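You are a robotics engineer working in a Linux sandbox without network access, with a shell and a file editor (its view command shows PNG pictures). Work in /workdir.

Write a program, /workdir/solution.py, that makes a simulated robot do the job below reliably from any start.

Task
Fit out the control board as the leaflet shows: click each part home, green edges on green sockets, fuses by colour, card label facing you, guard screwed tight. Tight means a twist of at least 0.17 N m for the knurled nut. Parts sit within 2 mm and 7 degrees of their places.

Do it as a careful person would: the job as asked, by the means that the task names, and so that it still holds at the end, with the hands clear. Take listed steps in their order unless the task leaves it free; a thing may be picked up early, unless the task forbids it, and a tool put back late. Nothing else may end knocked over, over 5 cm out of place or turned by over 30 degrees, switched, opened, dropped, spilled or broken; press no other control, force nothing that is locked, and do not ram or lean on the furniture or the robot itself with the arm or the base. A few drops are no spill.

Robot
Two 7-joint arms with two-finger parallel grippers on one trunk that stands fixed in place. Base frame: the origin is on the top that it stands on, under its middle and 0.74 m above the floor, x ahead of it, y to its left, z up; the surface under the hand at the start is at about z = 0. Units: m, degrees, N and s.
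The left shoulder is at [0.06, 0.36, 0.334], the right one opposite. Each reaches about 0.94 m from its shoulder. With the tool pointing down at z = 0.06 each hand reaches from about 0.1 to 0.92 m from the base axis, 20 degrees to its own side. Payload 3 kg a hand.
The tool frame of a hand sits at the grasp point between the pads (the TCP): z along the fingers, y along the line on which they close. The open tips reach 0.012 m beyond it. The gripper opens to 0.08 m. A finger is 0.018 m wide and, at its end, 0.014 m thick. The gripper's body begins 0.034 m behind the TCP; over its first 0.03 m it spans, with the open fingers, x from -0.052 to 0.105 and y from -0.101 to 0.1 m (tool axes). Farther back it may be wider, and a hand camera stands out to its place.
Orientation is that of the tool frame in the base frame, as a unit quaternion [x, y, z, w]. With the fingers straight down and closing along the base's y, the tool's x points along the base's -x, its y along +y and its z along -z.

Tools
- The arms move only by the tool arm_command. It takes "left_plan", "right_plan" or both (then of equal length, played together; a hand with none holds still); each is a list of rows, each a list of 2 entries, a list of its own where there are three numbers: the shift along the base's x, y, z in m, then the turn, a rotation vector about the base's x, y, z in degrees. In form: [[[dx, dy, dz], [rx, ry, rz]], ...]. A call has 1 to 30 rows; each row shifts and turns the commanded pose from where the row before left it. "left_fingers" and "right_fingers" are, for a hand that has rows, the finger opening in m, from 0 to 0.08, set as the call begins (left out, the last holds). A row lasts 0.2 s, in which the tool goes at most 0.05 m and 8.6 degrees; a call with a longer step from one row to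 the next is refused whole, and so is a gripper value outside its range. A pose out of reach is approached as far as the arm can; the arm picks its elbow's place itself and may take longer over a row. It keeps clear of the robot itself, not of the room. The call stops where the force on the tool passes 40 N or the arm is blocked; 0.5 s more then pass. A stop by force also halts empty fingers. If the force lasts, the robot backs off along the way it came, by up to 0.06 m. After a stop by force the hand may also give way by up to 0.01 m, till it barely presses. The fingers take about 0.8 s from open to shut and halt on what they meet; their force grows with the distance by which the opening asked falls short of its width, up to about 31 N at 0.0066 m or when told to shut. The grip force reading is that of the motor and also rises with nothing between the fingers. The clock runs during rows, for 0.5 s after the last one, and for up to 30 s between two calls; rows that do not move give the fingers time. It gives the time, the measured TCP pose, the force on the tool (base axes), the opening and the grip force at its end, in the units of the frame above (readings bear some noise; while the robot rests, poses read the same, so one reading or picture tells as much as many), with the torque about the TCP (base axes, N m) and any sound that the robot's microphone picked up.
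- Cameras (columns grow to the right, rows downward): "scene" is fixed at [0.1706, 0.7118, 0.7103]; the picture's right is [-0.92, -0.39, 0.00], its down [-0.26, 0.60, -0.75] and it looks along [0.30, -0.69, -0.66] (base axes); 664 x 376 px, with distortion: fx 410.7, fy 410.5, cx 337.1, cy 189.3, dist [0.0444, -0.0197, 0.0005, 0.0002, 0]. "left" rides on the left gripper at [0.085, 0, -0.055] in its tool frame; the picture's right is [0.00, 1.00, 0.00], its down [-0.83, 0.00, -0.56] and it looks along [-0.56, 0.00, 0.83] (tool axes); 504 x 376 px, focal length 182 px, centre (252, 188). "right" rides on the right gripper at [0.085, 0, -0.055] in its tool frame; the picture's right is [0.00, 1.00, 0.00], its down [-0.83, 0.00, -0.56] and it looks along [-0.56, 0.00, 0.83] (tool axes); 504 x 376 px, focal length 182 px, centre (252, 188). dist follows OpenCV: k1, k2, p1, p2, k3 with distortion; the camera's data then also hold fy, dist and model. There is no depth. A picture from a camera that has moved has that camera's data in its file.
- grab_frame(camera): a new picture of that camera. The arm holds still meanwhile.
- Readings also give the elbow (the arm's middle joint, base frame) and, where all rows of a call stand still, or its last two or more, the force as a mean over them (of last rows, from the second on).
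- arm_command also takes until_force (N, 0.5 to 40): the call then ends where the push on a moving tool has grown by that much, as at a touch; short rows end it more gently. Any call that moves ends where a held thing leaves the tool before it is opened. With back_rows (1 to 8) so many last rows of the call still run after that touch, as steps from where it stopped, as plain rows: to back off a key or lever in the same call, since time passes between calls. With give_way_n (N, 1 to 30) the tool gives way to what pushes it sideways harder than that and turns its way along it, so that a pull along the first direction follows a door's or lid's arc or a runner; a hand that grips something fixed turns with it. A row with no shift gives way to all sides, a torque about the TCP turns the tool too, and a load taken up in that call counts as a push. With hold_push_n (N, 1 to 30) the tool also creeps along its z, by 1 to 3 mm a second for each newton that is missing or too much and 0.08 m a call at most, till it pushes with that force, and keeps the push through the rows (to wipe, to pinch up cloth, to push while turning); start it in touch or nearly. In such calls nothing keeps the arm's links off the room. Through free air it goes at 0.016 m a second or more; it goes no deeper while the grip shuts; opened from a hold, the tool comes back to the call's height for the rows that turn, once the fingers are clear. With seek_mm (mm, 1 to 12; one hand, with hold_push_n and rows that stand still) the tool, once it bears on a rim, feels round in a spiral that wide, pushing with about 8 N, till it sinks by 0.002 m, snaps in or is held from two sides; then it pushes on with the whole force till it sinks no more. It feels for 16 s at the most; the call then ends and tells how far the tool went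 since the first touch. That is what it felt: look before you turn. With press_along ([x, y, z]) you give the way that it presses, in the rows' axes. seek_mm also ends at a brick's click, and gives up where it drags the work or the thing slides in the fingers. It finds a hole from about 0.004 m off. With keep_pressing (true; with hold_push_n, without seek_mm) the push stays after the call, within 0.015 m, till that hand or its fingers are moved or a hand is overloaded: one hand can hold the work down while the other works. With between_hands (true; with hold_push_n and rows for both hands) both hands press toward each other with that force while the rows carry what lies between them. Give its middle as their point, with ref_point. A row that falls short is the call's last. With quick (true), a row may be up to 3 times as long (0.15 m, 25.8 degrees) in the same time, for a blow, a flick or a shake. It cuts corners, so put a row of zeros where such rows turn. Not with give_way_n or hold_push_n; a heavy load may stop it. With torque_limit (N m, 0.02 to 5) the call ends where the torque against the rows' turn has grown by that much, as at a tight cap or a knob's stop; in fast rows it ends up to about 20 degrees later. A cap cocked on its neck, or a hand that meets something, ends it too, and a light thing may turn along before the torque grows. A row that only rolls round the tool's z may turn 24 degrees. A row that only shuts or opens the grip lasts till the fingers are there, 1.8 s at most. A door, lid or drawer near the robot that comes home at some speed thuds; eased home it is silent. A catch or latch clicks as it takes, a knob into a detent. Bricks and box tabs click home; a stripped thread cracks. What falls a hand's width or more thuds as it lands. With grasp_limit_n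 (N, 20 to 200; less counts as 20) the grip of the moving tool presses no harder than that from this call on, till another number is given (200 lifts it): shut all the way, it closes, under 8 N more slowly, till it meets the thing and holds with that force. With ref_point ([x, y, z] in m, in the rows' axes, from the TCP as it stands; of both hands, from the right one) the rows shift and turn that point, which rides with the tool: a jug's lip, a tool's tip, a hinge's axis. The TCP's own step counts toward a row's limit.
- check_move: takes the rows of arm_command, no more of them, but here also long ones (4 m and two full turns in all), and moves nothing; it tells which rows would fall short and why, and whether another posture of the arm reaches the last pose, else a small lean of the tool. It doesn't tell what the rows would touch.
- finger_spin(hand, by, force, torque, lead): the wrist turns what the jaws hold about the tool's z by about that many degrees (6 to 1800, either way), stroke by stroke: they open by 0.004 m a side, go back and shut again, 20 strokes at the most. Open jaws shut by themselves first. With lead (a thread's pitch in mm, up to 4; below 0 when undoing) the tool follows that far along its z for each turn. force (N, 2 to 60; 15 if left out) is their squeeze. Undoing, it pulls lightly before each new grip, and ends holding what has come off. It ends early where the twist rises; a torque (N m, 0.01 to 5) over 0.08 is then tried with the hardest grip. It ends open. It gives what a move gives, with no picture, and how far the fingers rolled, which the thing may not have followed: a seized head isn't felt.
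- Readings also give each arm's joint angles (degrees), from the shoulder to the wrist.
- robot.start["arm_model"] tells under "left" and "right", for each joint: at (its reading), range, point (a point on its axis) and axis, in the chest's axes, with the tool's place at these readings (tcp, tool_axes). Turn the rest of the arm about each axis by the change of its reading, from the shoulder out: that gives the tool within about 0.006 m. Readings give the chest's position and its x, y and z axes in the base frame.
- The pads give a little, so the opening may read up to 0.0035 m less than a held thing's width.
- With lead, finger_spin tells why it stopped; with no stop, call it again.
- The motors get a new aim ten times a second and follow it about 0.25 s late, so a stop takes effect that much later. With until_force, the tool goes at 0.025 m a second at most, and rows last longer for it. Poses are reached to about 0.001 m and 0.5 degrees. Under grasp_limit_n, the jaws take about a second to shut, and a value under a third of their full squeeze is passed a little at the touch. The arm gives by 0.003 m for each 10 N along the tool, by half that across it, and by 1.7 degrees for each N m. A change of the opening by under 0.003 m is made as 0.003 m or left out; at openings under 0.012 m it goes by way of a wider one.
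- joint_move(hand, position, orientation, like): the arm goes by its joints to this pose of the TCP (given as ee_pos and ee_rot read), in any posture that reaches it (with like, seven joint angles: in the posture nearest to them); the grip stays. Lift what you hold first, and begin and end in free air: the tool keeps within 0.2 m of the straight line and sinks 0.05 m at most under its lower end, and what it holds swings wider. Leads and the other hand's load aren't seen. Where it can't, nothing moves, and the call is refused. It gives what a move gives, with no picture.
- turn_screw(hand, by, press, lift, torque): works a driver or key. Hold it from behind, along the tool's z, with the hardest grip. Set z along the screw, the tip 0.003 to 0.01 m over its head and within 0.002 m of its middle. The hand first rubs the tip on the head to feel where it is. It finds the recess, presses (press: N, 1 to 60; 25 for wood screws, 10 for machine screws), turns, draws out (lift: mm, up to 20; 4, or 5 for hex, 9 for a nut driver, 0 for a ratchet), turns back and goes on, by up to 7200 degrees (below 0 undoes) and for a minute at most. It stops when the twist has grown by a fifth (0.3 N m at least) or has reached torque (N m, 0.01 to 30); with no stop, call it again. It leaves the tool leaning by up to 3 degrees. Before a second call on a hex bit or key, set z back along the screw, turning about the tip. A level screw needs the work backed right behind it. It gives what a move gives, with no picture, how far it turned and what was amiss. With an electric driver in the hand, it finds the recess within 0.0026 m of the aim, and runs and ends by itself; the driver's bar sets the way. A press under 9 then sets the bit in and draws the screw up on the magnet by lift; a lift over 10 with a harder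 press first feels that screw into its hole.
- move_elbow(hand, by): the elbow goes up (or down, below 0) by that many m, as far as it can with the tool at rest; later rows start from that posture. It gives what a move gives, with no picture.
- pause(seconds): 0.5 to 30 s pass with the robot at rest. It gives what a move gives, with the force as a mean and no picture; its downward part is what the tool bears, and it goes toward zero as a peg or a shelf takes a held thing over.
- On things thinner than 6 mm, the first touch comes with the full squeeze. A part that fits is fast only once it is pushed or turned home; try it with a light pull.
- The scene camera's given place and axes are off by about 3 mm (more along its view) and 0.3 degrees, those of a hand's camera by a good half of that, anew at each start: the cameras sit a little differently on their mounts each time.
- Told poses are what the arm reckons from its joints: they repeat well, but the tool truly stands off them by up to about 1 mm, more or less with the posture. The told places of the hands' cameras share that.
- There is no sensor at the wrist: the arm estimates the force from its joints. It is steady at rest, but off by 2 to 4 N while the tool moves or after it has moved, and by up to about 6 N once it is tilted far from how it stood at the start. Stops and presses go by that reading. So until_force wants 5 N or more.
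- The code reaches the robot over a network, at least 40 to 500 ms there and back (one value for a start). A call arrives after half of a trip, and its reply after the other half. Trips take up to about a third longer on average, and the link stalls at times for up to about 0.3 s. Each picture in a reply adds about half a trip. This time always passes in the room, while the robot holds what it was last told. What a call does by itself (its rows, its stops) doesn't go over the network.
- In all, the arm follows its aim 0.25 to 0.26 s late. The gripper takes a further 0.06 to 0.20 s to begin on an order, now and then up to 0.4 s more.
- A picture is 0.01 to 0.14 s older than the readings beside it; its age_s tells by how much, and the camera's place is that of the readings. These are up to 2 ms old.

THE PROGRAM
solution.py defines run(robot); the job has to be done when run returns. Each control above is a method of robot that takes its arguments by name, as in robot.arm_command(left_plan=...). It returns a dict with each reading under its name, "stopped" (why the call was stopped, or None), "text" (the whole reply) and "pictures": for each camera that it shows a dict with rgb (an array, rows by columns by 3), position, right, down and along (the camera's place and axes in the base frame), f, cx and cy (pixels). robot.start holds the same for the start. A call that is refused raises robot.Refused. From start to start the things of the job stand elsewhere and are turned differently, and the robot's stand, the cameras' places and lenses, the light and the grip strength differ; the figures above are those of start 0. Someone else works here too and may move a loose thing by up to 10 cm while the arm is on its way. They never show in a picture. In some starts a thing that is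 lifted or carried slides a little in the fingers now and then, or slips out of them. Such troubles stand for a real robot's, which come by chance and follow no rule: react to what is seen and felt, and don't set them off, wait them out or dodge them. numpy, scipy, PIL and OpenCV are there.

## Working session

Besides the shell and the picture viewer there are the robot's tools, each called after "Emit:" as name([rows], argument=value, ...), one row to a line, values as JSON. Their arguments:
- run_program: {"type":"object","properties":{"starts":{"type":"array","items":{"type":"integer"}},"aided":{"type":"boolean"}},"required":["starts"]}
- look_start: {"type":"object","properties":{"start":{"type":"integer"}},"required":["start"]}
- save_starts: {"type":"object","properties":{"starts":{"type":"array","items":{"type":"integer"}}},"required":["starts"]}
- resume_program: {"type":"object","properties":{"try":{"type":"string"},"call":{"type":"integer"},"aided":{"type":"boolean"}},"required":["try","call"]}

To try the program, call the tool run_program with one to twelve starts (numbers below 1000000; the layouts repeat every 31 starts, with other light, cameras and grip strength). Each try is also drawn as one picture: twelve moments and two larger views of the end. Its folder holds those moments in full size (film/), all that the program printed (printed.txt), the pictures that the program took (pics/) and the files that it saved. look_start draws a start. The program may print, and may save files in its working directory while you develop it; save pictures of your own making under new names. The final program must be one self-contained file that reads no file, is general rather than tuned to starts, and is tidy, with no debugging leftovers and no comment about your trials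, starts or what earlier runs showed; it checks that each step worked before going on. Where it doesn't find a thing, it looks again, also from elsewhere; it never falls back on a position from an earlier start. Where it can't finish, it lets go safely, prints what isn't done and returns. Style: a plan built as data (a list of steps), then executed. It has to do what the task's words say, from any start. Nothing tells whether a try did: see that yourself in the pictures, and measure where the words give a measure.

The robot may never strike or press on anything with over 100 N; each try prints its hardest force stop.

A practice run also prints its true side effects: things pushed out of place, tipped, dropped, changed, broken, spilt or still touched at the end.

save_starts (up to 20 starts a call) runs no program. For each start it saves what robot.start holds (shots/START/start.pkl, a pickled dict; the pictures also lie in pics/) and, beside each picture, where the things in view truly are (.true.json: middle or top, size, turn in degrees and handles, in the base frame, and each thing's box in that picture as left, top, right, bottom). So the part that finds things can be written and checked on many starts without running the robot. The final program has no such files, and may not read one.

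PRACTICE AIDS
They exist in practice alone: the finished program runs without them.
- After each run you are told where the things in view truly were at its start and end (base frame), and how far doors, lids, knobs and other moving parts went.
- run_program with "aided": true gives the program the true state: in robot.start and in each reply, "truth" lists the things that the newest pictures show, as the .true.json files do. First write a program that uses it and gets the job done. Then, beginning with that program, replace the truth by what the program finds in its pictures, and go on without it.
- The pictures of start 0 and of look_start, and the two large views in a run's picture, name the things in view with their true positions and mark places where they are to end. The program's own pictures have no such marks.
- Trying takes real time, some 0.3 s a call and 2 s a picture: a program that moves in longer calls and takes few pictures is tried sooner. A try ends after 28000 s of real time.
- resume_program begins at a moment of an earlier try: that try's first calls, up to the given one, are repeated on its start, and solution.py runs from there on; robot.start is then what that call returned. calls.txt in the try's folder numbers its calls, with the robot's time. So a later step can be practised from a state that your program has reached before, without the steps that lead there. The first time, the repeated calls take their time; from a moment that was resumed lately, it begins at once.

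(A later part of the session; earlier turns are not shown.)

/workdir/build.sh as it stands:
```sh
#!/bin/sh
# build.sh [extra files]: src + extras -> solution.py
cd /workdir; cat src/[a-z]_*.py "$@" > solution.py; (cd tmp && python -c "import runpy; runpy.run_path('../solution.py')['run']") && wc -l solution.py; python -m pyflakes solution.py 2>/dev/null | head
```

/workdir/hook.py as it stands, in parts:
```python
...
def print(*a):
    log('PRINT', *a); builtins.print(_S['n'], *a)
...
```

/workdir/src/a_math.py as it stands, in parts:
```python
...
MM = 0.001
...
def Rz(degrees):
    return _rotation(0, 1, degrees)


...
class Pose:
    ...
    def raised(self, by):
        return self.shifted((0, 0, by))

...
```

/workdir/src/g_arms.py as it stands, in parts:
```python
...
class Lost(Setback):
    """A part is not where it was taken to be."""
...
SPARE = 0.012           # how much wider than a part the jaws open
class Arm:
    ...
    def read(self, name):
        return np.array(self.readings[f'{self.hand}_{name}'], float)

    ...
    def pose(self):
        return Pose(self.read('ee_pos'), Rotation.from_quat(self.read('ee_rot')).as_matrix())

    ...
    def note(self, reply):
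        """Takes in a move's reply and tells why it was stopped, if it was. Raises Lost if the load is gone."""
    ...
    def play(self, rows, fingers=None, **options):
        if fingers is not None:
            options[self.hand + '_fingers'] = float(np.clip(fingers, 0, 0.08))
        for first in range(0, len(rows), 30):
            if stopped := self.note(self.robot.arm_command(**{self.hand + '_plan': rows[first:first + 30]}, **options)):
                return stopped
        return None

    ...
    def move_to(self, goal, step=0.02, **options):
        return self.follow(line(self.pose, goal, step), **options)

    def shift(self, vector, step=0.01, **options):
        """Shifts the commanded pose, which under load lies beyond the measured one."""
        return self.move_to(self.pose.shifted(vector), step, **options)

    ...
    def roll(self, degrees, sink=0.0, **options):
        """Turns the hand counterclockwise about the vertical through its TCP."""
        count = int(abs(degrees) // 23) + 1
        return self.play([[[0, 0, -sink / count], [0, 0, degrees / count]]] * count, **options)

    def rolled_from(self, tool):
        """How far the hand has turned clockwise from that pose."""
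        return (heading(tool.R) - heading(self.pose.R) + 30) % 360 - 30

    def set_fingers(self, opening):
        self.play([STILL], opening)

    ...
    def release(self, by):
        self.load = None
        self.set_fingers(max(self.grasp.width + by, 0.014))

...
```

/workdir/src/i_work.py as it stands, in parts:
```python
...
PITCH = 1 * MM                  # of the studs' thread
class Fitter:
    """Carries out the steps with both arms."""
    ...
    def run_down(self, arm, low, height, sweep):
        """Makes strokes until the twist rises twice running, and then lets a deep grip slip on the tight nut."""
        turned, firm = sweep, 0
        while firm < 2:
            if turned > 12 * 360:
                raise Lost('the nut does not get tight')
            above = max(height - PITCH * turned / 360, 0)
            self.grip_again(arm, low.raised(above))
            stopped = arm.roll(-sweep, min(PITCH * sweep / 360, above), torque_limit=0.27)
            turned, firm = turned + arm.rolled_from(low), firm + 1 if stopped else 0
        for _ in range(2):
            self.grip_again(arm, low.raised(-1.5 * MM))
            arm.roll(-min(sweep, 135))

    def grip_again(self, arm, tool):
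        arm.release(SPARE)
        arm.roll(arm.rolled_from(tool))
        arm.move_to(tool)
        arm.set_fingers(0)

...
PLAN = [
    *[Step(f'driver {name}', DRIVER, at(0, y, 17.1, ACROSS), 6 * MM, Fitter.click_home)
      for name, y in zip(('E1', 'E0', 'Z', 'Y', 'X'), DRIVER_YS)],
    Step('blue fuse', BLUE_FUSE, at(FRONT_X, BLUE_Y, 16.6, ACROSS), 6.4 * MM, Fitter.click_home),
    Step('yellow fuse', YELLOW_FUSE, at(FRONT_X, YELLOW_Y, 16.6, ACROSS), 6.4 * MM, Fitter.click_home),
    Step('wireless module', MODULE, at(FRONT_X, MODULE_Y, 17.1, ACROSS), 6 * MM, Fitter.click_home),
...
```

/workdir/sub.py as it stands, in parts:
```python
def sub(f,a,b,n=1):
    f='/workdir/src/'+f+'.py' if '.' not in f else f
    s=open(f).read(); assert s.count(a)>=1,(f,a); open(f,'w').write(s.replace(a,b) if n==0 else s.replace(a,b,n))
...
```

```bash
cd /workdir && sed -n 95,125p runs/016_start2/solution.py | cut -c1-260; tail -45 runs/016_start2/log.txt | cut -c1-330; grep -i -B1 -A2 "spin" runs/013_start2/log.txt | cut -c1-400 | head -50
```

```text
            ex=[l for l in s.last['text'].split('\n') if not l.startswith(('left','right','chest','clock'))]
            print('  push',round(s.pose(h)[0][2]*1e3,1),s.last[h+'_contact_force'][2],ex)
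            if ex or s.last[h+'_contact_force'][2]>fmax: break
        p=s.cmd[h][0].copy(); p[2]=s.pose(h)[0][2]+0.0003; s.go(h,p,s.cmd[h][1],step=0.005)
def run(robot):
    b=Rb(robot); h='right'
    def yaw(): R=b.pose(h)[1]; return round(np.degrees(np.arctan2(-R[1,0],-R[0,0])),1)
    def nut():
        r=robot.grab_frame(camera=h); return [(t['centre'],t['yaw'],t['tilt']) for t in r['truth'] if t['name'].startswith('knur') and t['centre'][2]>0.03]
    def turn(a,n,dz=0,still=0,**kw):
        b.last=robot.arm_command(right_plan=[[[0,0,dz/n],[0,0,a/n]]]*n+[[[0,0,0],[0,0,0]]]*still,**kw); r=b.last
        print('turn',a,'yaw',yaw(),b.pose(h)[0],r[h+'_contact_force'],r[h+'_wrist_torque'][2],r[h+'_opening'],r[h+'_joint angles'][6],(r['stopped'] or '')[:110],r.get('heard'),r['clock'])
        return r['stopped']

    turn(200,9,still=1)
    print('FREE')
    for lim in (0.1,0.15,0.2):
        turn(-60,10,torque_limit=lim); y=yaw(); turn(12-y,8,still=1)
    for lim in (0.2,0.3,0.4,0.5):
        print('LIM',lim); turn(0,1,right_fingers=0.0); turn(-60,10,torque_limit=lim); turn(0,1,right_fingers=0.036); print(nut()); y=yaw(); turn(12-y,8,still=1)
    print('FAST'); turn(0,1,right_fingers=0.0); turn(-144,6); turn(0,1,right_fingers=0.036); print(nut()); turn(144,8,-0.0015,still=1)
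    print('LOW'); turn(0,1,right_fingers=0.0); turn(-144,6); turn(0,1,right_fingers=0.036); print(nut()); turn(144,8,0.005,still=1)
    print('HIGH'); turn(0,1,right_fingers=0.0); turn(-144,6); turn(0,1,right_fingers=0.036); print(nut()); turn(144,8,-0.0035,still=1)
    for tq in (0.3,0.45):
        b.last=robot.finger_spin(hand=h,by=200,force=60,torque=tq); b.rep('spin',h,*b.pose(h)); print(b.last['stopped'],nut())
turn 0 yaw 12.3 [ 0.3434 -0.0946  0.0701] [-1.5, 1.2, 1.2] 0.05 0.0244 -109.8  None 334.2
turn -60 yaw 9.3 [ 0.3429 -0.0947  0.0703] [-1.6, -0.7, -0.5] -0.14 0.0244 -107.0 stopped in row 2 (right hand): the torque grew by the amount asked; the commanded pose is now the measured one None 335.2
turn 0 yaw 9.9 [ 0.3429 -0.0948  0.0702] [-1.0, -2.4, -0.2] -0.06 0.0364 -107.3  None 336.2
[([0.343, -0.095, 0.063], 96.0, 0)]
turn 2.0999999999999996 yaw 11.9 [ 0.3427 -0.0946  0.0701] [-1.7, -2.4, 0.6] -0.06 0.0364 -108.8  None 338.9
LIM 0.3
turn 0 yaw 11.9 [ 0.3427 -0.0948  0.0701] [-1.4, -2.7, 0.7] -0.05 0.0244 -108.8  None 339.9
turn -60 yaw -3.9 [ 0.3425 -0.0946  0.0702] [-1.9, -2.4, 0.5] -0.1 0.024 -96.1 stopped in row 4 (right hand): the torque grew by the amount asked; the commanded pose is now the measured one None 341.6
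turn 0 yaw -3.9 [ 0.3425 -0.0946  0.0702] [-1.6, -2.7, 0.5] 0.03 0.036 -96.0  None 342.6
[([0.343, -0.095, 0.063], 96.0, 0)]
turn 15.9 yaw 12.2 [ 0.3425 -0.095   0.07  ] [1.3, -2.4, 0.3] 0.03 0.036 -109.3  None 345.2
LIM 0.4
turn 0 yaw 12.2 [ 0.3424 -0.0948  0.0699] [0.9, -1.2, 0.7] 0.16 0.0244 -109.2  None 346.4
turn -60 yaw -47.6 [ 0.343  -0.0944  0.0702] [1.5, 0.7, 1.5] -0.02 0.0244 -62.4  None 349.9
turn 0 yaw -47.8 [ 0.3429 -0.0945  0.0701] [0.4, -1.4, 1.1] -0.09 0.0364 -62.4  None 350.9
[([0.343, -0.095, 0.063], 96.0, 0)]
turn 59.8 yaw 11.9 [ 0.3427 -0.0948  0.0704] [-0.1, -1.3, 0.3] -0.13 0.0364 -109.4  None 353.5
LIM 0.5
turn 0 yaw 11.9 [ 0.3426 -0.0947  0.0703] [0.1, -1.1, 1.1] -0.17 0.0244 -109.3  None 354.8
turn -60 yaw -48.0 [ 0.3428 -0.0943  0.0702] [0.5, -1.0, 0.5] 0.21 0.0244 -62.4  None 358.6
turn 0 yaw -48.0 [ 0.3428 -0.0942  0.0702] [0.5, -1.2, 0.6] 0.09 0.036 -62.4  None 359.6
[([0.343, -0.095, 0.063], 96.0, 0)]
turn 60.0 yaw 11.9 [ 0.3423 -0.0951  0.0701] [0.5, -1.8, 0.0] -0.15 0.036 -109.0  None 362.2
FAST
turn 0 yaw 11.8 [ 0.3423 -0.0948  0.0701] [0.5, -0.9, 0.4] -0.03 0.0244 -108.9  None 363.2
turn -144 yaw -132.2 [ 0.3429 -0.0949  0.0703] [2.5, -2.4, 0.2] 0.13 0.0244 10.7  None 365.1
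turn 0 yaw -132.4 [ 0.3428 -0.0949  0.0703] [0.1, -1.2, 0.2] -0.04 0.0364 10.8  None 366.1
[([0.343, -0.095, 0.063], 94.0, 0)]
turn 144 yaw 12.0 [ 0.3427 -0.0948  0.0687] [1.1, -1.7, 1.3] 0.02 0.0364 -107.2  None 368.7
LOW
turn 0 yaw 11.9 [ 0.3427 -0.0946  0.0688] [1.3, -1.1, 1.1] 0.15 0.0244 -107.0  None 369.9
turn -144 yaw -132.1 [ 0.3427 -0.0952  0.0685] [-0.8, -1.1, 0.0] -0.09 0.0244 10.5  None 371.8
turn 0 yaw -132.1 [ 0.3426 -0.0941  0.0682] [-0.4, -1.9, 0.0] -0.03 0.0364 10.6  None 372.8
[([0.343, -0.095, 0.063], 87.0, 0)]
turn 144 yaw 12.1 [ 0.3425 -0.0944  0.0738] [0.9, -2.2, 0.4] -0.08 0.0364 -110.9  None 375.4
HIGH
turn 0 yaw 12.0 [ 0.3424 -0.0946  0.0738] [1.0, -2.5, 0.8] -0.03 0.024 -110.8  None 376.4
turn -144 yaw -132.2 [ 0.3429 -0.0949  0.0735] [1.1, -0.6, -0.5] 0.02 0.0244 10.6  None 378.3
turn 0 yaw -132.4 [ 0.3429 -0.0948  0.0735] [0.7, -0.6, -0.7] -0.03 0.0364 10.7  None 379.3
[([0.343, -0.095, 0.063], 87.0, 0)]
turn 144 yaw 12.0 [ 0.3425 -0.0948  0.0703] [1.4, -1.0, 0.3] 0.04 0.0364 -109.0  None 381.9
spin right [ 0.344  -0.0945  0.0702] err [0. 0. 0.] 0.0  t 391.9 [28.1, 28.9, 19.4, 124.4, 161.3, -29.5, 69.7] F [-0.4, -1.7, 1.0] op 0.0372 0.1 ['fingers rolled: 200.0', 'strokes: 2']
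None [([0.343, -0.095, 0.063], 86.0, 0)]
spin right [ 0.3457 -0.0944  0.0703] err [0. 0. 0.] 0.0  t 411.3 [30.5, 28.8, 16.1, 123.7, 164.7, -29.5, 86.2] F [-0.3, -3.1, 1.2] op 0.0384 0.0 ['fingers rolled: 200.0', 'strokes: 2']
None [([0.343, -0.095, 0.063], 86.0, 0)]
spin right [ 0.3433 -0.0947  0.0768] err [0. 0. 0.] 0.0  t 266.7 [29.0, 27.8, 17.6, 124.4, 164.8, -29.8, 57.9] F [1.2, -0.9, 1.1] op 0.0384 0.2 ['fingers rolled: 720.0', 'strokes: 5']
None [0.13, 0.15, -0.14] [1.0, 0.001, -0.004, -0.003] 34.69094777107239
TRUTH [('driver guard', [0.343, -0.01, 0.051], -90.0, 0)]
spin right [ 0.3434 -0.0947  0.074 ] err [0. 0. 0.] 0.0  t 318.1 [28.1, 28.0, 18.3, 124.6, 164.8, -29.1, 57.6] F [-1.6, -1.7, 0.6] op 0.0384 0.1 ['fingers rolled: 720.0', 'strokes: 5']
None [0.34, 0.0, 0.06] [1.0, 0.0, -0.004, -0.01] 42.380895376205444
TRUTH [('driver guard', [0.343, -0.01, 0.051], -90.0, 0), ('knurled nut', [0.343, -0.095, 0.065], 86.0, 0)]
spin right [ 0.343  -0.0949  0.0707] err [0. 0. 0.] 0.0  t 369.5 [28.9, 27.9, 17.5, 125.1, 164.7, -27.9, 58.7] F [1.5, -0.7, 0.5] op 0.0384 0.1 ['fingers rolled: 720.0', 'strokes: 5']
None [0.19, 0.37, -0.02] [1.0, -0.006, 0.0, -0.012] 45.73020672798157
TRUTH [('driver guard', [0.343, -0.01, 0.051], -90.0, 0), ('knurled nut', [0.343, -0.095, 0.063], 99.0, 0)]
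spin right [ 0.3431 -0.0944  0.0695] err [0. 0. 0.] 0.0 the twist at the wrist rose to the torque asked for t 432.2 [12.7, 32.0, 38.6, 127.4, 142.7, -31.2, -26.0] F [-1.3, -1.1, 1.9] op 0.0384 0.1 ['fingers rolled: 585.0', 'strokes: 6']
the twist at the wrist rose to the torque asked for [0.25, -0.01, -0.06] [0.605, 0.796, 0.008, -0.008] 64.33938574790955
TRUTH [('driver guard', [0.343, -0.01, 0.051], -90.0, 0), ('knurled nut', [0.343, -0.095, 0.063], 98.0, 0)]
spin right [ 0.3434 -0.0948  0.068 ] err [0. 0. 0.] 0.0 the twist at the wrist rose to the torque asked for t 477.4 [8.4, 34.0, 43.9, 128.4, 136.6, -32.6, -49.2] F [0.8, -1.7, -0.5] op 0.0384 0.1 ['fingers rolled: 382.0', 'strokes: 5']
the twist at the wrist rose to the torque asked for [0.25, 0.24, -0.06] [0.387, 0.922, 0.01, -0.006] 49.46472907066345
TRUTH [('driver guard', [0.343, -0.01, 0.051], -90.0, 0), ('knurled nut', [0.343, -0.095, 0.063], 87.0, 0)]
```

```bash
cd /workdir && cat sub.py && python - <<'E'
exec(open('sub.py').read())
sub('src/i_work.py','''        """Makes strokes until the twist rises twice running, and then lets a deep grip slip on the tight nut."""
        turned, firm = sweep, 0
        while firm < 2:
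            if turned > 12 * 360:
                raise Lost('the nut does not get tight')
            above = max(height - PITCH * turned / 360, 0)
            self.grip_again(arm, low.raised(above))
            stopped = arm.roll(-sweep, min(PITCH * sweep / 360, above), torque_limit=0.27)
            turned, firm = turned + arm.rolled_from(low), firm + 1 if stopped else 0
''','''        """Makes strokes until the twist rises at once in several running, and then lets a deep grip slip on the nut.

        The twist's reading is rough, so it takes more such strokes to convince before the thread can have run out.
        """
        turned, firm, above = sweep, 0, height
        while firm < (2 if above < 0.15 * PITCH else 5):
            if turned > 14 * 360:
                raise Lost('the nut does not get tight')
            above = max(height - PITCH * turned / 360, 0)
            self.grip_again(arm, low.raised(above))
            stopped = arm.roll(-sweep, min(PITCH * sweep / 360, above), torque_limit=0.27)
            turned += arm.rolled_from(low)
            firm = firm + 1 if stopped and arm.rolled_from(low) < 90 else 0
''')
E
cat > exp_nut.py <<'E'

PLAN[:] = PLAN[-3:-1]
_rd = Fitter.run_down
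def _nut(arm):
    r = arm.robot.grab_frame(camera=arm.hand)
    return [(t['centre'], t['yaw']) for t in r['truth'] if t['name'].startswith('knur') and t['centre'][2] > 0.03]
def _rd2(self, arm, low, height, sweep):
    _rd(self, arm, low, height, sweep)
    print('tight', _nut(arm), arm.read('grip_force'))
    for lim in (0.12, 0.18, 0.24, 0.3, 0.36, 0.44):
        out = []
        for mode in ('open', 'deep', 'norm'):
            res = []
            for _ in range(4):
                arm.release(SPARE); arm.roll(arm.rolled_from(low)); arm.move_to(low.raised(-1.5 * MM * (mode != 'norm')))
                arm.set_fingers(0 if mode != 'open' else 0.0366)
                s = arm.roll(-69, torque_limit=lim)
                res.append(round(arm.rolled_from(low)) if s else '-')
            out.append(f'{mode} {res}')
        print(lim, *out)
    print('after', _nut(arm))
    arm.release(SPARE); arm.roll(arm.rolled_from(low)); arm.move_to(low.raised(-2.5 * MM)); arm.set_fingers(0); arm.roll(-135)
    print('deeper', _nut(arm), arm.force)
    arm.release(SPARE); arm.roll(arm.rolled_from(low)); arm.move_to(low.raised(-1.5 * MM))
    for tq in (0.17, 0.22, 0.28):
        arm.release(SPARE); arm.roll(arm.rolled_from(low)); arm.move_to(low.raised(-1.5 * MM))
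        r = arm.robot.finger_spin(hand=arm.hand, by=120, force=30, torque=tq); arm.note(r)
        print('spin', tq, r['stopped'], r.get('fingers rolled'), _nut(arm))
Fitter.run_down = _rd2
E
./build.sh hook.py exp_nut.py
```

```text
def sub(f,a,b,n=1):
    f='/workdir/src/'+f+'.py' if '.' not in f else f
    s=open(f).read(); assert s.count(a)>=1,(f,a); open(f,'w').write(s.replace(a,b) if n==0 else s.replace(a,b,n))
def between(f,a,b,new):
    f='/workdir/src/'+f+'.py' if '.' not in f else f
    s=open(f).read(); i=s.index(a); j=s.index(b,i) if b else len(s); open(f,'w').write(s[:i]+new+s[j:])
2182 solution.py
```

Emit:
run_program(starts=[124,172,146,163], aided=true)

```text
start 124: the program ran to its end; ended at 696 s after 519 calls; force stops 0; side effects: none; picture: runs/032_start124/film.png
truly, at the start (base frame, m): driver guard middle [0.534, -0.148, 0.005], turned 5.0 degrees; stepper driver middle [0.401, 0.289, 0.008], turned -91.0 degrees; stepper driver middle [0.383, 0.353, 0.008], turned 113.0 degrees; stepper driver middle [0.43, 0.171, 0.008], turned 175.0 degrees; stepper driver middle [0.236, 0.236, 0.008], turned -89.0 degrees; stepper driver middle [0.323, 0.319, 0.008], turned 119.0 degrees; fuse middle [0.355, -0.09, 0.002], turned -111.0 degrees; fuse middle [0.307, -0.068, 0.002], turned -103.0 degrees; wireless module middle [0.442, 0.042, 0.007], turned 81.0 degrees; knurled nut middle [0.344, -0.144, 0.007], turned -158.0 degrees; knurled nut middle [0.417, -0.062, 0.007], turned 137.0 degrees; leaflet middle [0.607, 0.19, 0.133], turned -99.0 degrees
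truly, at the end (base frame, m): driver guard middle [0.343, 0.09, 0.051], turned 90.0 degrees; stepper driver middle [0.236, 0.236, 0.008], turned -89.0 degrees; fuse middle [0.355, -0.09, 0.002], turned -111.0 degrees; fuse middle [0.307, -0.068, 0.002], turned -103.0 degrees; wireless module middle [0.442, 0.042, 0.007], turned 81.0 degrees; memory card middle [0.245, -0.169, 0.021], turned -80.0 degrees; knurled nut middle [0.344, -0.144, 0.007], turned -158.0 degrees; knurled nut middle [0.343, 0.005, 0.063], turned 141.0 degrees; ring gear middle [0.185, -0.8, 0.008], turned -90.0 degrees; cross brace middle [0.35, -0.755, 0.005], turned -82.0 degrees; sun gear middle [0.35, -0.865, 0.034], turned -80.0 degrees; gearbox base middle [0.25, -1.025, 0.034], turned -90.0 degrees
130 tight [([0.343, 0.005, 0.063], 141.0)] 23.6
190 0.12 open [62, 49, 34, '-'] deep [6, 5, 3, 7] norm [7, 6, 1, 28]
250 0.18 open [69, 30, '-', 10] deep [10, 15, 2, 5] norm [7, '-', 3, 56]
310 0.24 open ['-', '-', '-', '-'] deep [69, '-', 31, 15] norm ['-', 33, 60, 16]
370 0.3 open ['-', '-', '-', '-'] deep ['-', '-', '-', 32] norm [47, 49, '-', 36]
430 0.36 open ['-', '-', '-', '-'] deep [16, 55, 33, '-'] norm ['-', '-', '-', '-']
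490 0.44 open ['-', '-', '-', '-'] deep ['-', '-', '-', '-'] norm ['-', '-', '-', '-']
491 after [([0.343, 0.005, 0.063], 144.0)]
497 deeper [([0.343, 0.005, 0.063], 141.0)] [ 3.2 -1.3 -0.6]
505 spin 0.17 the twist at the wrist rose to the torque asked for 1.0 [([0.343, 0.005, 0.063], 142.0)]
510 spin 0.22 the twist at the wrist rose to the torque asked for 13.0 [([0.343, 0.005, 0.063], 142.0)]
515 spin 0.28 None 120.0 [([0.343, 0.005, 0.063], 141.0)]

start 172: the program ran to its end; ended at 705 s after 518 calls; force stops 1, the hardest at 40 N; side effects: none; picture: runs/032_start172/film.png
truly, at the start (base frame, m): driver guard middle [0.326, -0.243, 0.005], turned -93.0 degrees; stepper driver middle [0.187, -0.115, 0.008], turned -14.0 degrees; stepper driver middle [0.149, 0.076, 0.008], turned 81.0 degrees; stepper driver middle [0.412, 0.063, 0.008], turned 4.0 degrees; stepper driver middle [0.396, 0.238, 0.008], turned -156.0 degrees; stepper driver middle [0.344, 0.219, 0.008], turned -72.0 degrees; fuse middle [0.149, -0.16, 0.002], turned -17.0 degrees; fuse middle [0.16, -0.023, 0.002], turned 142.0 degrees; wireless module middle [0.095, 0.099, 0.007], turned 159.0 degrees; memory card middle [0.097, -0.188, 0.021], turned -82.0 degrees; knurled nut middle [0.27, 0.199, 0.007], turned -110.0 degrees; knurled nut middle [0.403, -0.24, 0.007], turned -11.0 degrees; leaflet middle [0.583, 0.094, 0.133], turned -88.0 degrees
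truly, at the end (base frame, m): driver guard middle [0.293, 0.041, 0.051], turned -90.0 degrees; stepper driver middle [0.187, -0.115, 0.008], turned -14.0 degrees; stepper driver middle [0.149, 0.076, 0.008], turned 81.0 degrees; stepper driver middle [0.412, 0.063, 0.008], turned 4.0 degrees; stepper driver middle [0.396, 0.238, 0.008], turned -156.0 degrees; stepper driver middle [0.344, 0.219, 0.008], turned -72.0 degrees; fuse middle [0.149, -0.16, 0.002], turned -17.0 degrees; fuse middle [0.16, -0.023, 0.002], turned 142.0 degrees; wireless module middle [0.095, 0.099, 0.007], turned 159.0 degrees; memory card middle [0.097, -0.188, 0.021], turned -82.0 degrees; knurled nut middle [0.27, 0.199, 0.007], turned -110.0 degrees; knurled nut middle [0.293, -0.045, 0.063], turned -22.0 degrees; new gear middle [0.27, 0.618, 0.072], turned -82.0 degrees; cross brace middle [0.3, -0.805, 0.005], turned -82.0 degrees; scrap tray middle [0.28, 0.83, 0.014], turned -90.0 degrees; ring gear middle [0.135, -0.85, 0.008], turned -90.0 degrees
129 tight [([0.293, -0.045, 0.063], -17.0)] 27.6
189 0.12 open ['-', 36, '-', '-'] deep [0, 5, 0, 2] norm [0, 1, 3, 2]
249 0.18 open ['-', '-', '-', '-'] deep [3, 4, 0, 2] norm [9, 4, 6, 4]
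309 0.24 open ['-', '-', '-', '-'] deep [10, 6, 4, 29] norm [61, '-', 4, '-']
369 0.3 open ['-', '-', '-', '-'] deep [4, 2, '-', 54] norm [5, 32, '-', 7]
429 0.36 open ['-', '-', '-', '-'] deep [14, '-', '-', '-'] norm [11, '-', '-', '-']
489 0.44 open ['-', '-', '-', '-'] deep ['-', '-', 56, '-'] norm ['-', '-', '-', '-']
490 after [([0.293, -0.045, 0.063], -20.0)]
496 deeper [([0.293, -0.045, 0.063], -22.0)] [ 5.  -2.6 -0.2]
504 spin 0.17 the twist at the wrist rose to the torque asked for 2.0 [([0.293, -0.045, 0.063], -22.0)]
509 spin 0.22 the twist at the wrist rose to the torque asked for 2.0 [([0.293, -0.045, 0.063], -22.0)]
514 spin 0.28 None 120.0 [([0.293, -0.045, 0.063], -22.0)]

start 146: the program ran to its end; ended at 797 s after 570 calls; force stops 0; side effects: none; picture: runs/032_start146/film.png
truly, at the start (base frame, m): driver guard middle [0.472, -0.062, 0.005], turned -69.0 degrees; stepper driver middle [0.182, 0.32, 0.008], turned 41.0 degrees; stepper driver middle [0.166, 0.226, 0.008], turned 110.0 degrees; stepper driver middle [0.427, 0.187, 0.008], turned -141.0 degrees; stepper driver middle [0.192, 0.133, 0.008], turned 168.0 degrees; stepper driver middle [0.387, 0.433, 0.008], turned -43.0 degrees; fuse middle [0.195, -0.128, 0.002], turned -118.0 degrees; fuse middle [0.314, 0.023, 0.002], turned 51.0 degrees; wireless module middle [0.211, 0.419, 0.007], turned -116.0 degrees; memory card middle [0.257, -0.142, 0.021], turned -91.0 degrees; knurled nut middle [0.495, 0.175, 0.007], turned -88.0 degrees; leaflet middle [0.632, 0.286, 0.133], turned -87.0 degrees
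truly, at the end (base frame, m): driver guard middle [0.343, 0.19, 0.051], turned -90.0 degrees; stepper driver middle [0.182, 0.32, 0.008], turned 41.0 degrees; stepper driver middle [0.166, 0.226, 0.008], turned 110.0 degrees; stepper driver middle [0.427, 0.187, 0.008], turned -141.0 degrees; stepper driver middle [0.192, 0.133, 0.008], turned 168.0 degrees; stepper driver middle [0.387, 0.433, 0.008], turned -43.0 degrees; fuse middle [0.195, -0.128, 0.002], turned -118.0 degrees; fuse middle [0.314, 0.023, 0.002], turned 51.0 degrees; wireless module middle [0.211, 0.419, 0.007], turned -116.0 degrees; memory card middle [0.257, -0.142, 0.021], turned -91.0 degrees; knurled nut middle [0.081, 0.092, 0.007], turned 132.0 degrees; knurled nut middle [0.343, 0.105, 0.063], turned 126.0 degrees; ring gear middle [0.185, -0.7, 0.008], turned -90.0 degrees; sun gear middle [0.35, -0.765, 0.034], turned -80.0 degrees; cross brace middle [0.35, -0.655, 0.005], turned -82.0 degrees; gearbox base middle [0.25, -0.925, 0.034], turned -90.0 degrees
22 guard: no guard is found within reach
181 tight [([0.343, 0.105, 0.063], 130.0)] 38.9
241 0.12 open ['-', '-', '-', '-'] deep [2, 3, 1, 1] norm [1, 0, 1, 2]
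301 0.18 open [11, '-', '-', '-'] deep [6, 5, 3, 3] norm [2, 3, 2, 12]
361 0.24 open ['-', '-', '-', '-'] deep [6, 5, 5, 2] norm [47, 3, 3, 3]
421 0.3 open ['-', '-', '-', '-'] deep [8, 14, '-', 10] norm [10, 6, '-', 6]
481 0.36 open ['-', '-', '-', '-'] deep ['-', '-', '-', 59] norm ['-', '-', 5, 6]
541 0.44 open ['-', '-', '-', '-'] deep ['-', '-', '-', 9] norm ['-', '-', '-', '-']
542 after [([0.343, 0.105, 0.063], 130.0)]
548 deeper [([0.343, 0.105, 0.063], 126.0)] [ 0.  -4.8 -1.1]
556 spin 0.17 the twist at the wrist rose to the torque asked for 2.0 [([0.343, 0.105, 0.063], 126.0)]
561 spin 0.22 the twist at the wrist rose to the torque asked for 19.0 [([0.343, 0.105, 0.063], 126.0)]
566 spin 0.28 None 120.0 [([0.343, 0.105, 0.063], 126.0)]

start 163: the program ran to its end; ended at 708 s after 529 calls; force stops 11, the hardest at 64 N; side effects: none; picture: runs/032_start163/film.png
truly, at the start (base frame, m): driver guard middle [0.388, -0.133, 0.005], turned -80.0 degrees; stepper driver middle [0.438, 0.277, 0.008], turned -25.0 degrees; stepper driver middle [0.449, 0.113, 0.008], turned -8.0 degrees; stepper driver middle [0.166, 0.26, 0.008], turned 109.0 degrees; stepper driver middle [0.275, 0.278, 0.008], turned 18.0 degrees; stepper driver middle [0.191, 0.147, 0.008], turned 122.0 degrees; fuse middle [0.205, -0.024, 0.002], turned 133.0 degrees; fuse middle [0.134, 0.014, 0.002], turned 79.0 degrees; wireless module middle [0.197, 0.069, 0.007], turned -150.0 degrees; memory card middle [0.262, -0.244, 0.021], turned -80.0 degrees; knurled nut middle [0.125, 0.171, 0.007], turned 123.0 degrees; knurled nut middle [0.482, 0.054, 0.007], turned -55.0 degrees; leaflet middle [0.635, 0.094, 0.133], turned -87.0 degrees; slot rack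 middle [0.253, -0.195, 0.009], turned -80.0 degrees
truly, at the end (base frame, m): driver guard middle [0.343, 0.091, 0.051], turned -90.0 degrees; stepper driver middle [0.438, 0.277, 0.008], turned -25.0 degrees; stepper driver middle [0.449, 0.113, 0.008], turned -8.0 degrees; stepper driver middle [0.166, 0.26, 0.008], turned 109.0 degrees; stepper driver middle [0.275, 0.278, 0.008], turned 18.0 degrees; stepper driver middle [0.191, 0.147, 0.008], turned 122.0 degrees; fuse middle [0.205, -0.024, 0.002], turned 133.0 degrees; fuse middle [0.134, 0.014, 0.002], turned 79.0 degrees; wireless module middle [0.197, 0.069, 0.007], turned -150.0 degrees; memory card middle [0.262, -0.244, 0.021], turned -80.0 degrees; knurled nut middle [0.125, 0.171, 0.007], turned 123.0 degrees; knurled nut middle [0.343, 0.005, 0.063], turned 132.0 degrees; clamp knob middle [0.32, 0.668, 0.099], turned -90.0 degrees; gear guard middle [0.32, 0.689, 0.088], turned -90.0 degrees; new gear middle [0.32, 0.668, 0.072], turned -82.0 degrees; ring gear middle [0.185, -0.8, 0.008], turned -90.0 degrees
140 tight [([0.343, 0.005, 0.063], 159.0)] 33.7
200 0.12 open ['-', '-', '-', '-'] deep [5, 1, 2, 1] norm [2, 1, 2, 1]
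260 0.18 open ['-', 33, 11, '-'] deep [4, '-', 69, 5] norm ['-', 28, 3, 4]
320 0.24 open ['-', '-', '-', 21] deep [6, 6, 39, 5] norm [41, 11, 14, '-']
380 0.3 open ['-', '-', '-', '-'] deep ['-', 10, '-', '-'] norm [5, 7, 22, '-']
440 0.36 open [6, 12, 42, 46] deep [24, '-', 8, '-'] norm ['-', 14, '-', '-']
500 0.44 open [17, 16, 43, 24] deep ['-', '-', 7, '-'] norm ['-', '-', '-', '-']
501 after [([0.343, 0.005, 0.063], 133.0)]
507 deeper [([0.343, 0.005, 0.063], 132.0)] [1.  3.8 4.6]
515 spin 0.17 the twist at the wrist rose to the torque asked for 12.0 [([0.343, 0.005, 0.063], 132.0)]
520 spin 0.22 the twist at the wrist rose to the torque asked for 13.0 [([0.343, 0.005, 0.063], 132.0)]
525 spin 0.28 None 120.0 [([0.343, 0.005, 0.063], 132.0)]
```

```bash
cd /workdir && cat sh.sh; ./sh.sh 032_start163 70 141 230 | cut -c1-230; grep -c "force" runs/032_start163/log.txt; grep -n "force" runs/032_start163/log.txt | grep -v "until\|force=" | cut -c1-250 | head
```

```text
#!/bin/sh
# sh.sh run from to [width]
awk -v a=$2 -v b=$3 '$1>=a && $1<=b' runs/$1/log.txt | grep -v -E "  found |\. pic|best_way [a-z]+ |recover|fetch|reach_in [lr]" | sed -E "s/\['stops so far[^]]*\]//; s/ +/ /g; s/arm_c //; s/stopped in //; s/\((left|right) hand\)//; s/the force on the tool changed by as much.*/TOUCH/; s/ cpu [0-9.]+//; s/stepper //g; s/.head pan[^]]*\].,? ?//; s/ T [-0-9.]+//; s/ \[\]//; s/ along=\[0, 0, -1\]//; s/ q( -?[0-9]+){7}//" | cut -d' ' -f2,4- | cut -c1-${4:-150}
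70 . r 3 n=6 -> [342.4 5.1 74.4]y-120 l1,-0 F [0.2, -1.4, 6.6] op 0.024 33.5 
70 lower = 0.0061
70 start_thread right 240
71 . r 30 -> [342.4 5.2 73.7]y15 l0,0 F [2.6, 4.6, 2.3] op 0.024 34.0 
72 . r 2 -> [342.3 5.2 73.7]y-0 l0,0 F [2.5, 4.7, 1.6] op 0.024 34.0 
73 . r 3 -> [342.3 5.2 73.9]y-0 l0,0 F [5.9, 9.7, -12.1] op 0.024 33.3 
74 . r 1 -> [342.3 5.2 74.0]y-0 l0,0 F [3.5, 5.9, -1.4] op 0.024 34.0 
74 start_thread = True
74 run_down right [342.8 4.5 69.7]y-120 l0,-0 0.0060 240
75 . r 1 fingers=0.0366 -> [342.3 5.1 73.9]y-1 l0,0 F [0.9, 0.4, 0.4] op 0.0369 0.0 
76 . r 11 -> [342.0 3.9 73.9]y-119 l0,0 F [1.4, 0.8, -0.7] op 0.0369 0.0 
77 . r 1 -> [342.4 4.4 75.0]y-121 l0,0 F [1.3, 1.0, -0.7] op 0.0369 0.0 
78 . r 1 fingers=0.0 -> [342.6 5.3 74.9]y-121 l0,0 F [1.2, 2.7, -1.0] op 0.0241 34.1 
79 . r 11 limit=0.27 -> [342.1 5.4 74.1]y-1 l-0,0 F [0.1, 0.6, 0.4] op 0.0241 34.2 
80 . r 1 fingers=0.0366 -> [342.2 5.4 74.1]y-1 l-0,0 F [0.5, 0.1, 0.4] op 0.0362 0.0 
81 . r 11 -> [342.4 4.9 73.9]y-120 l-0,-0 F [0.9, 1.3, 0.5] op 0.0362 0.0 
82 . r 1 -> [342.3 5.1 73.9]y-121 l-0,0 F [0.5, 1.0, 0.4] op 0.0362 0.0 
83 . r 1 fingers=0.0 -> [342.6 5.0 75.1]y-121 l0,0 F [1.2, 1.9, 0.3] op 0.0236 33.8 
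84 . r 11 limit=0.27 -> [342.3 5.2 74.1]y-1 l0,0 F [1.0, 4.6, 2.3] op 0.0236 34.0 
85 . r 1 fingers=0.0366 -> [342.3 5.1 74.0]y-1 l-0,0 F [1.5, 0.3, 0.7] op 0.0367 0.1 
86 . r 11 -> [343.3 4.6 73.7]y-120 l0,0 F [1.0, 1.8, 0.5] op 0.0367 0.0 
87 . r 1 -> [342.1 4.4 73.6]y-121 l0,0 F [1.5, 1.5, 0.2] op 0.0367 0.0 
88 . r 1 fingers=0.0 -> [342.2 4.4 73.7]y-121 l0,0 F [1.5, 1.3, 0.6] op 0.0238 33.9 
89 . r 11 limit=0.27 -> [342.0 5.7 73.4]y110 l0,0 F [0.4, 1.4, 1.1] op 0.0236 34.9 row 7 : the torque grew by the amount asked 
90 . r 1 fingers=0.0366 -> [342.0 5.7 73.3]y110 l0,0 F [0.7, 0.9, 0.2] op 0.0367 0.0 
91 . r 6 -> [342.3 5.3 73.4]y-120 l-0,-0 F [0.4, 1.0, 1.2] op 0.0367 0.0 
92 . r 1 -> [342.4 4.9 73.6]y-121 l0,0 F [0.4, 0.7, 1.2] op 0.0367 0.1 
93 . r 1 fingers=0.0 -> [342.4 4.8 73.7]y-121 l0,0 F [-0.2, 1.6, 1.2] op 0.024 33.7 
94 . r 11 limit=0.27 -> [342.8 5.2 73.0]y-1 l-0,-0 F [-0.4, 1.1, 1.0] op 0.024 33.6 
95 . r 1 fingers=0.0366 -> [342.9 5.1 72.9]y-1 l-0,-0 F [0.1, 1.5, 0.5] op 0.0369 0.1 
96 . r 11 -> [342.9 5.3 72.9]y-120 l0,0 F [1.2, -0.3, -1.2] op 0.0369 0.1 
97 . r 1 -> [343.0 4.4 72.6]y-121 l0,0 F [0.8, 0.1, -1.6] op 0.0369 0.1 
98 . r 1 fingers=0.0 -> [342.2 4.5 72.4]y-120 l-0,-0 F [-1.6, 0.8, -0.9] op 0.0243 33.7 
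99 . r 11 limit=0.27 -> [342.8 5.0 71.6]y-1 l0,-0 F [-0.7, 2.0, 3.2] op 0.0243 34.0 
100 . r 1 fingers=0.0366 -> [342.8 5.0 71.6]y-1 l0,-0 F [1.0, -0.8, 1.6] op 0.0364 0.0 
101 . r 11 -> [342.1 4.1 71.5]y-119 l-0,-0 F [0.5, 0.5, 0.8] op 0.0364 0.0 
102 . r 1 -> [343.2 4.3 71.7]y-121 l0,1 F [0.1, 0.3, 0.6] op 0.0364 0.1 
103 . r 1 fingers=0.0 -> [342.4 4.8 71.7]y-121 l0,1 F [-2.3, 1.7, 1.3] op 0.0241 34.0 
104 . r 11 limit=0.27 -> [342.9 5.1 70.8]y-1 l-0,-0 F [-0.9, 3.9, 1.0] op 0.0241 34.1 
105 . r 1 fingers=0.0366 -> [343.1 4.6 70.7]y-1 l-0,-0 F [0.1, 0.9, 1.2] op 0.0362 0.2 
106 . r 11 -> [343.1 4.6 70.8]y-120 l-0,-0 F [0.8, -0.7, -0.5] op 0.0362 0.1 
107 . r 1 -> [342.8 4.9 70.6]y-121 l0,0 F [1.3, -0.2, -0.2] op 0.0362 0.1 
108 . r 1 fingers=0.0 -> [342.6 5.2 70.8]y-121 l0,0 F [-0.2, 0.8, 0.0] op 0.0241 33.7 
109 . r 11 limit=0.27 -> [342.4 5.1 69.9]y-1 l-0,0 F [-3.8, 4.6, 1.5] op 0.0241 33.9 
110 . r 1 fingers=0.0366 -> [342.4 5.0 69.8]y-1 l-0,0 F [0.5, 0.6, 1.7] op 0.0371 0.0 
111 . r 11 -> [342.5 4.2 70.1]y-119 l0,0 F [1.7, 1.7, 1.5] op 0.0371 0.1 
112 . r 1 -> [343.3 4.8 71.0]y-120 l0,-0 F [1.5, 0.4, 2.0] op 0.0371 0.0 
113 . r 1 fingers=0.0 -> [342.4 4.9 71.1]y-121 l0,-0 F [-1.3, 1.3, 2.4] op 0.0241 34.0 
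114 . r 11 limit=0.27 -> [342.4 5.1 70.3]y-1 l0,0 F [-2.6, 0.0, 3.7] op 0.0241 33.8 
115 . r 1 fingers=0.0366 -> [342.4 5.0 70.3]y-1 l0,0 F [1.8, 1.0, -0.3] op 0.0371 0.1 
116 . r 11 -> [343.5 5.2 69.8]y-119 l-0,-0 F [0.9, 0.8, -0.2] op 0.0371 0.1 
117 . r 1 -> [342.3 4.7 69.3]y-120 l-0,0 F [1.4, 0.5, -0.4] op 0.0371 0.1 
118 . r 1 fingers=0.0 -> [342.4 4.8 69.4]y-120 l0,0 F [1.0, 3.2, 0.0] op 0.024 34.4 
119 . r 11 limit=0.27 -> [342.0 5.5 69.2]y146 l0,-0 F [2.1, 1.6, 0.4] op 0.024 33.9 row 5 : the torque grew by the amount asked 
120 . r 1 fingers=0.0366 -> [342.0 5.5 69.2]y146 l0,-0 F [1.6, 0.9, 0.4] op 0.0369 0.1 
121 . r 5 -> [341.5 5.5 68.9]y-120 l-0,0 F [1.0, 1.4, 0.3] op 0.0369 0.0 
122 . r 1 -> [343.6 4.5 70.2]y-120 l-0,0 F [1.3, 0.9, 0.5] op 0.0369 0.0 
123 . r 1 fingers=0.0 -> [342.6 5.0 70.0]y-120 l-0,0 F [-1.3, 2.3, 1.5] op 0.0236 33.8 
124 . r 11 limit=0.27 -> [342.8 5.3 70.3]y-140 l-0,0 F [0.3, 1.4, 0.3] op 0.0241 33.8 row 3 : the torque grew by the amount asked 
125 . r 1 fingers=0.0366 -> [342.8 5.3 70.2]y-140 l-0,0 F [-0.4, 0.1, 0.2] op 0.0371 0.0 
126 . r 1 -> [342.6 5.3 70.3]y-120 l-0,-0 F [-0.3, -0.2, 0.1] op 0.0371 0.2 
127 . r 1 -> [342.8 4.6 69.5]y-121 l-0,0 F [0.4, 0.3, 0.1] op 0.0371 0.2 
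128 . r 1 fingers=0.0 -> [342.5 4.9 69.7]y-121 l-0,0 F [-1.6, 1.4, 0.1] op 0.024 33.9 
129 . r 11 limit=0.27 -> [342.3 4.8 69.6]y-128 l-0,0 F [-0.3, 0.2, 2.5] op 0.0243 34.2 row 2 : the torque grew by the amount asked 
130 . r 1 fingers=0.0366 -> [342.3 4.7 69.5]y-128 l-0,0 F [0.2, -0.5, 1.1] op 0.0364 0.0 
131 . r 1 -> [342.2 4.8 69.6]y-120 l-0,0 F [1.0, 0.8, 1.4] op 0.0364 0.0 
132 . r 1 -> [343.2 4.9 68.3]y-120 l-0,0 F [0.5, 0.8, 1.5] op 0.0364 0.1 
133 . r 1 fingers=0.0 -> [342.7 5.2 68.5]y-120 l-0,0 F [-1.1, 2.3, 1.5] op 0.0243 34.4 
134 . r 6 -> [342.9 4.1 68.3]y105 l0,0 F [0.6, 0.1, -0.3] op 0.0241 33.6 
135 . r 1 fingers=0.0366 -> [342.9 4.1 68.3]y105 l0,0 F [1.6, -0.4, -0.2] op 0.0371 0.0 
136 . r 6 -> [343.2 4.2 68.3]y-120 l-0,-0 F [1.0, 0.4, 0.6] op 0.0371 0.1 
137 . r 1 -> [342.0 4.2 68.1]y-121 l0,-0 F [0.4, 0.3, 0.2] op 0.0371 0.0 
138 . r 1 fingers=0.0 -> [341.9 4.3 68.2]y-121 l0,-0 F [0.2, 0.8, 0.2] op 0.0241 34.2 
139 . r 6 -> [342.4 4.6 67.9]y105 l-0,0 F [1.1, 0.7, -0.5] op 0.0243 33.7 
140 PRINT tight [([0.343, 0.005, 0.063], 159.0)] 33.7
141 . r 1 fingers=0.0366 -> [342.4 4.7 67.9]y105 l-0,0 F [1.4, 0.9, -0.3] op 0.0362 0.1 
21
278: 210  328.3    . r arm_c 4 limit=0.18 -> [342.6 4.6 68.2]y-153 l0,0 F [2.1, 0.0, 0.9] T -0.16 op 0.0371 0.1 q 28 18 21 144 -18 20 -142 stopped in row 4 (right hand): the force on the tool passed its limit at 40 N (the readings are from after the 
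283: 215  332.8    . r arm_c 4 limit=0.18 -> [341.8 3.5 68.3]y-131 l-0,0 F [0.5, 1.2, 0.4] T -0.02 op 0.0371 0.1 q 23 19 26 143 -23 21 -160 stopped in row 2 (right hand): the force on the tool passed its limit at 40 N (the readings are from after the
349: 280  402.6    . r arm_c 4 limit=0.24 -> [343.1 4.0 68.1]y-142 l-0,0 F [-0.7, 0.2, 1.3] T -0.14 op 0.0362 0.1 q 18 20 30 143 -27 22 -147 stopped in row 3 (right hand): the force on the tool passed its limit at 60 N (the readings are from after th
456: 385  517.2    . r arm_c 4 limit=0.36 -> [342.5 4.3 68.1]y-126 l-0,1 F [0.5, 0.4, 1.0] T -0.03 op 0.0369 0.1 q 5 24 41 142 -38 25 -155 stopped in row 2 (right hand): the force on the tool passed its limit at 40 N (the readings are from after the 
461: 390  521.5    . r arm_c 4 limit=0.36 -> [342.6 3.9 68.4]y-132 l-0,0 F [0.7, 1.9, 0.0] T -0.11 op 0.0369 0.1 q 6 24 40 142 -38 24 -149 stopped in row 3 (right hand): the force on the tool passed its limit at 40 N (the readings are from after the 
466: 395  526.1    . r arm_c 4 limit=0.36 -> [341.7 5.1 68.5]y-162 l0,-0 F [0.5, 1.6, 1.3] T -0.11 op 0.0369 0.1 q 12 22 35 142 -33 23 -122 stopped in row 4 (right hand): the force on the tool passed its limit at 49 N (the readings are from after the
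471: 400  531.0    . r arm_c 4 limit=0.36 -> [343.1 4.0 68.1]y-166 l0,0 F [1.6, -1.0, 3.1] T -0.1 op 0.0369 0.0 q 11 22 35 142 -32 23 -119 stopped in row 4 (right hand): the force on the tool passed its limit at 64 N (the readings are from after the 
517: 445  583.9    . r arm_c 4 limit=0.44 -> [342.6 4.0 68.2]y-137 l0,0 F [0.9, 2.4, 0.2] T -0.06 op 0.0362 0.2 q 2 25 44 142 -42 26 -140 stopped in row 3 (right hand): the force on the tool passed its limit at 48 N (the readings are from after the s
522: 450  588.3    . r arm_c 4 limit=0.44 -> [342.4 3.9 68.3]y-136 l-0,0 F [0.7, 0.3, 0.6] T -0.17 op 0.0364 0.1 q 2 26 44 141 -42 26 -141 stopped in row 3 (right hand): the force on the tool passed its limit at 40 N (the readings are from after the 
527: 455  593.0    . r arm_c 4 limit=0.44 -> [343.1 4.0 68.2]y-163 l-0,0 F [1.6, -0.1, 0.4] T -0.14 op 0.0364 0.0 q 6 24 40 142 -38 25 -118 stopped in row 4 (right hand): the force on the tool passed its limit at 62 N (the readings are from after the
```

```bash
cd /workdir && cat > exp_nut.py <<'E'

PLAN[:] = PLAN[-3:-1]
_rd = Fitter.run_down
def _nut(arm):
    r = arm.robot.grab_frame(camera=arm.hand)
    return ([int(t['yaw']) for t in r['truth'] if t['name'].startswith('knur') and t['centre'][2] > 0.03] + [None])[0]
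def _rd2(self, arm, low, height, sweep):
    _rd(self, arm, low, height, sweep)
    def again(tool):
        arm.release(SPARE); arm.shift(Z * (low.p[2] + 0.001 - arm.pose.p[2])); arm.roll(arm.rolled_from(tool)); arm.move_to(tool); arm.set_fingers(0)
    def undo():
        again(low.turned(Rz(-135))); arm.roll(135); again(low.turned(Rz(-135))); arm.roll(45); return _nut(arm)
    deep = low.raised(-1.5 * MM)
    print('tight', _nut(arm), arm.read('grip_force'))
    out = []
    for _ in range(5):
        again(deep); arm.roll(-135); out.append(_nut(arm))
    print('more', out)
    print('undo', undo())
    again(low); out = []
    for _ in range(45):
        arm.roll(-5); out.append(f"{arm.rolled_from(low):.0f}:{_nut(arm)}:{arm.read('wrist_torque')[2] * 100:.0f}")
    print('steps', ' '.join(out))
    for name, tool, rate in (('norm fast', low, 23), ('norm slow', low, 5), ('deep fast', deep, 23), ('deep slow', deep, 5)):
        out = [undo()]
        for _ in range(5):
            again(tool); n = 120 // rate; arm.play([[[0, 0, 0], [0, 0, -rate]]] * n); out.append(_nut(arm))
        print(name, out)
    out = [undo()]
    for tq in (0.1, 0.17, 0.22, 0.3):
        again(low)
        r = arm.robot.finger_spin(hand=arm.hand, by=300, force=20, torque=tq); arm.note(r)
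        out.append((tq, bool(r['stopped']), r.get('fingers rolled'), _nut(arm)))
    print('spin', out)
Fitter.run_down = _rd2
E
./build.sh hook.py exp_nut.py
```

```text
2188 solution.py
```

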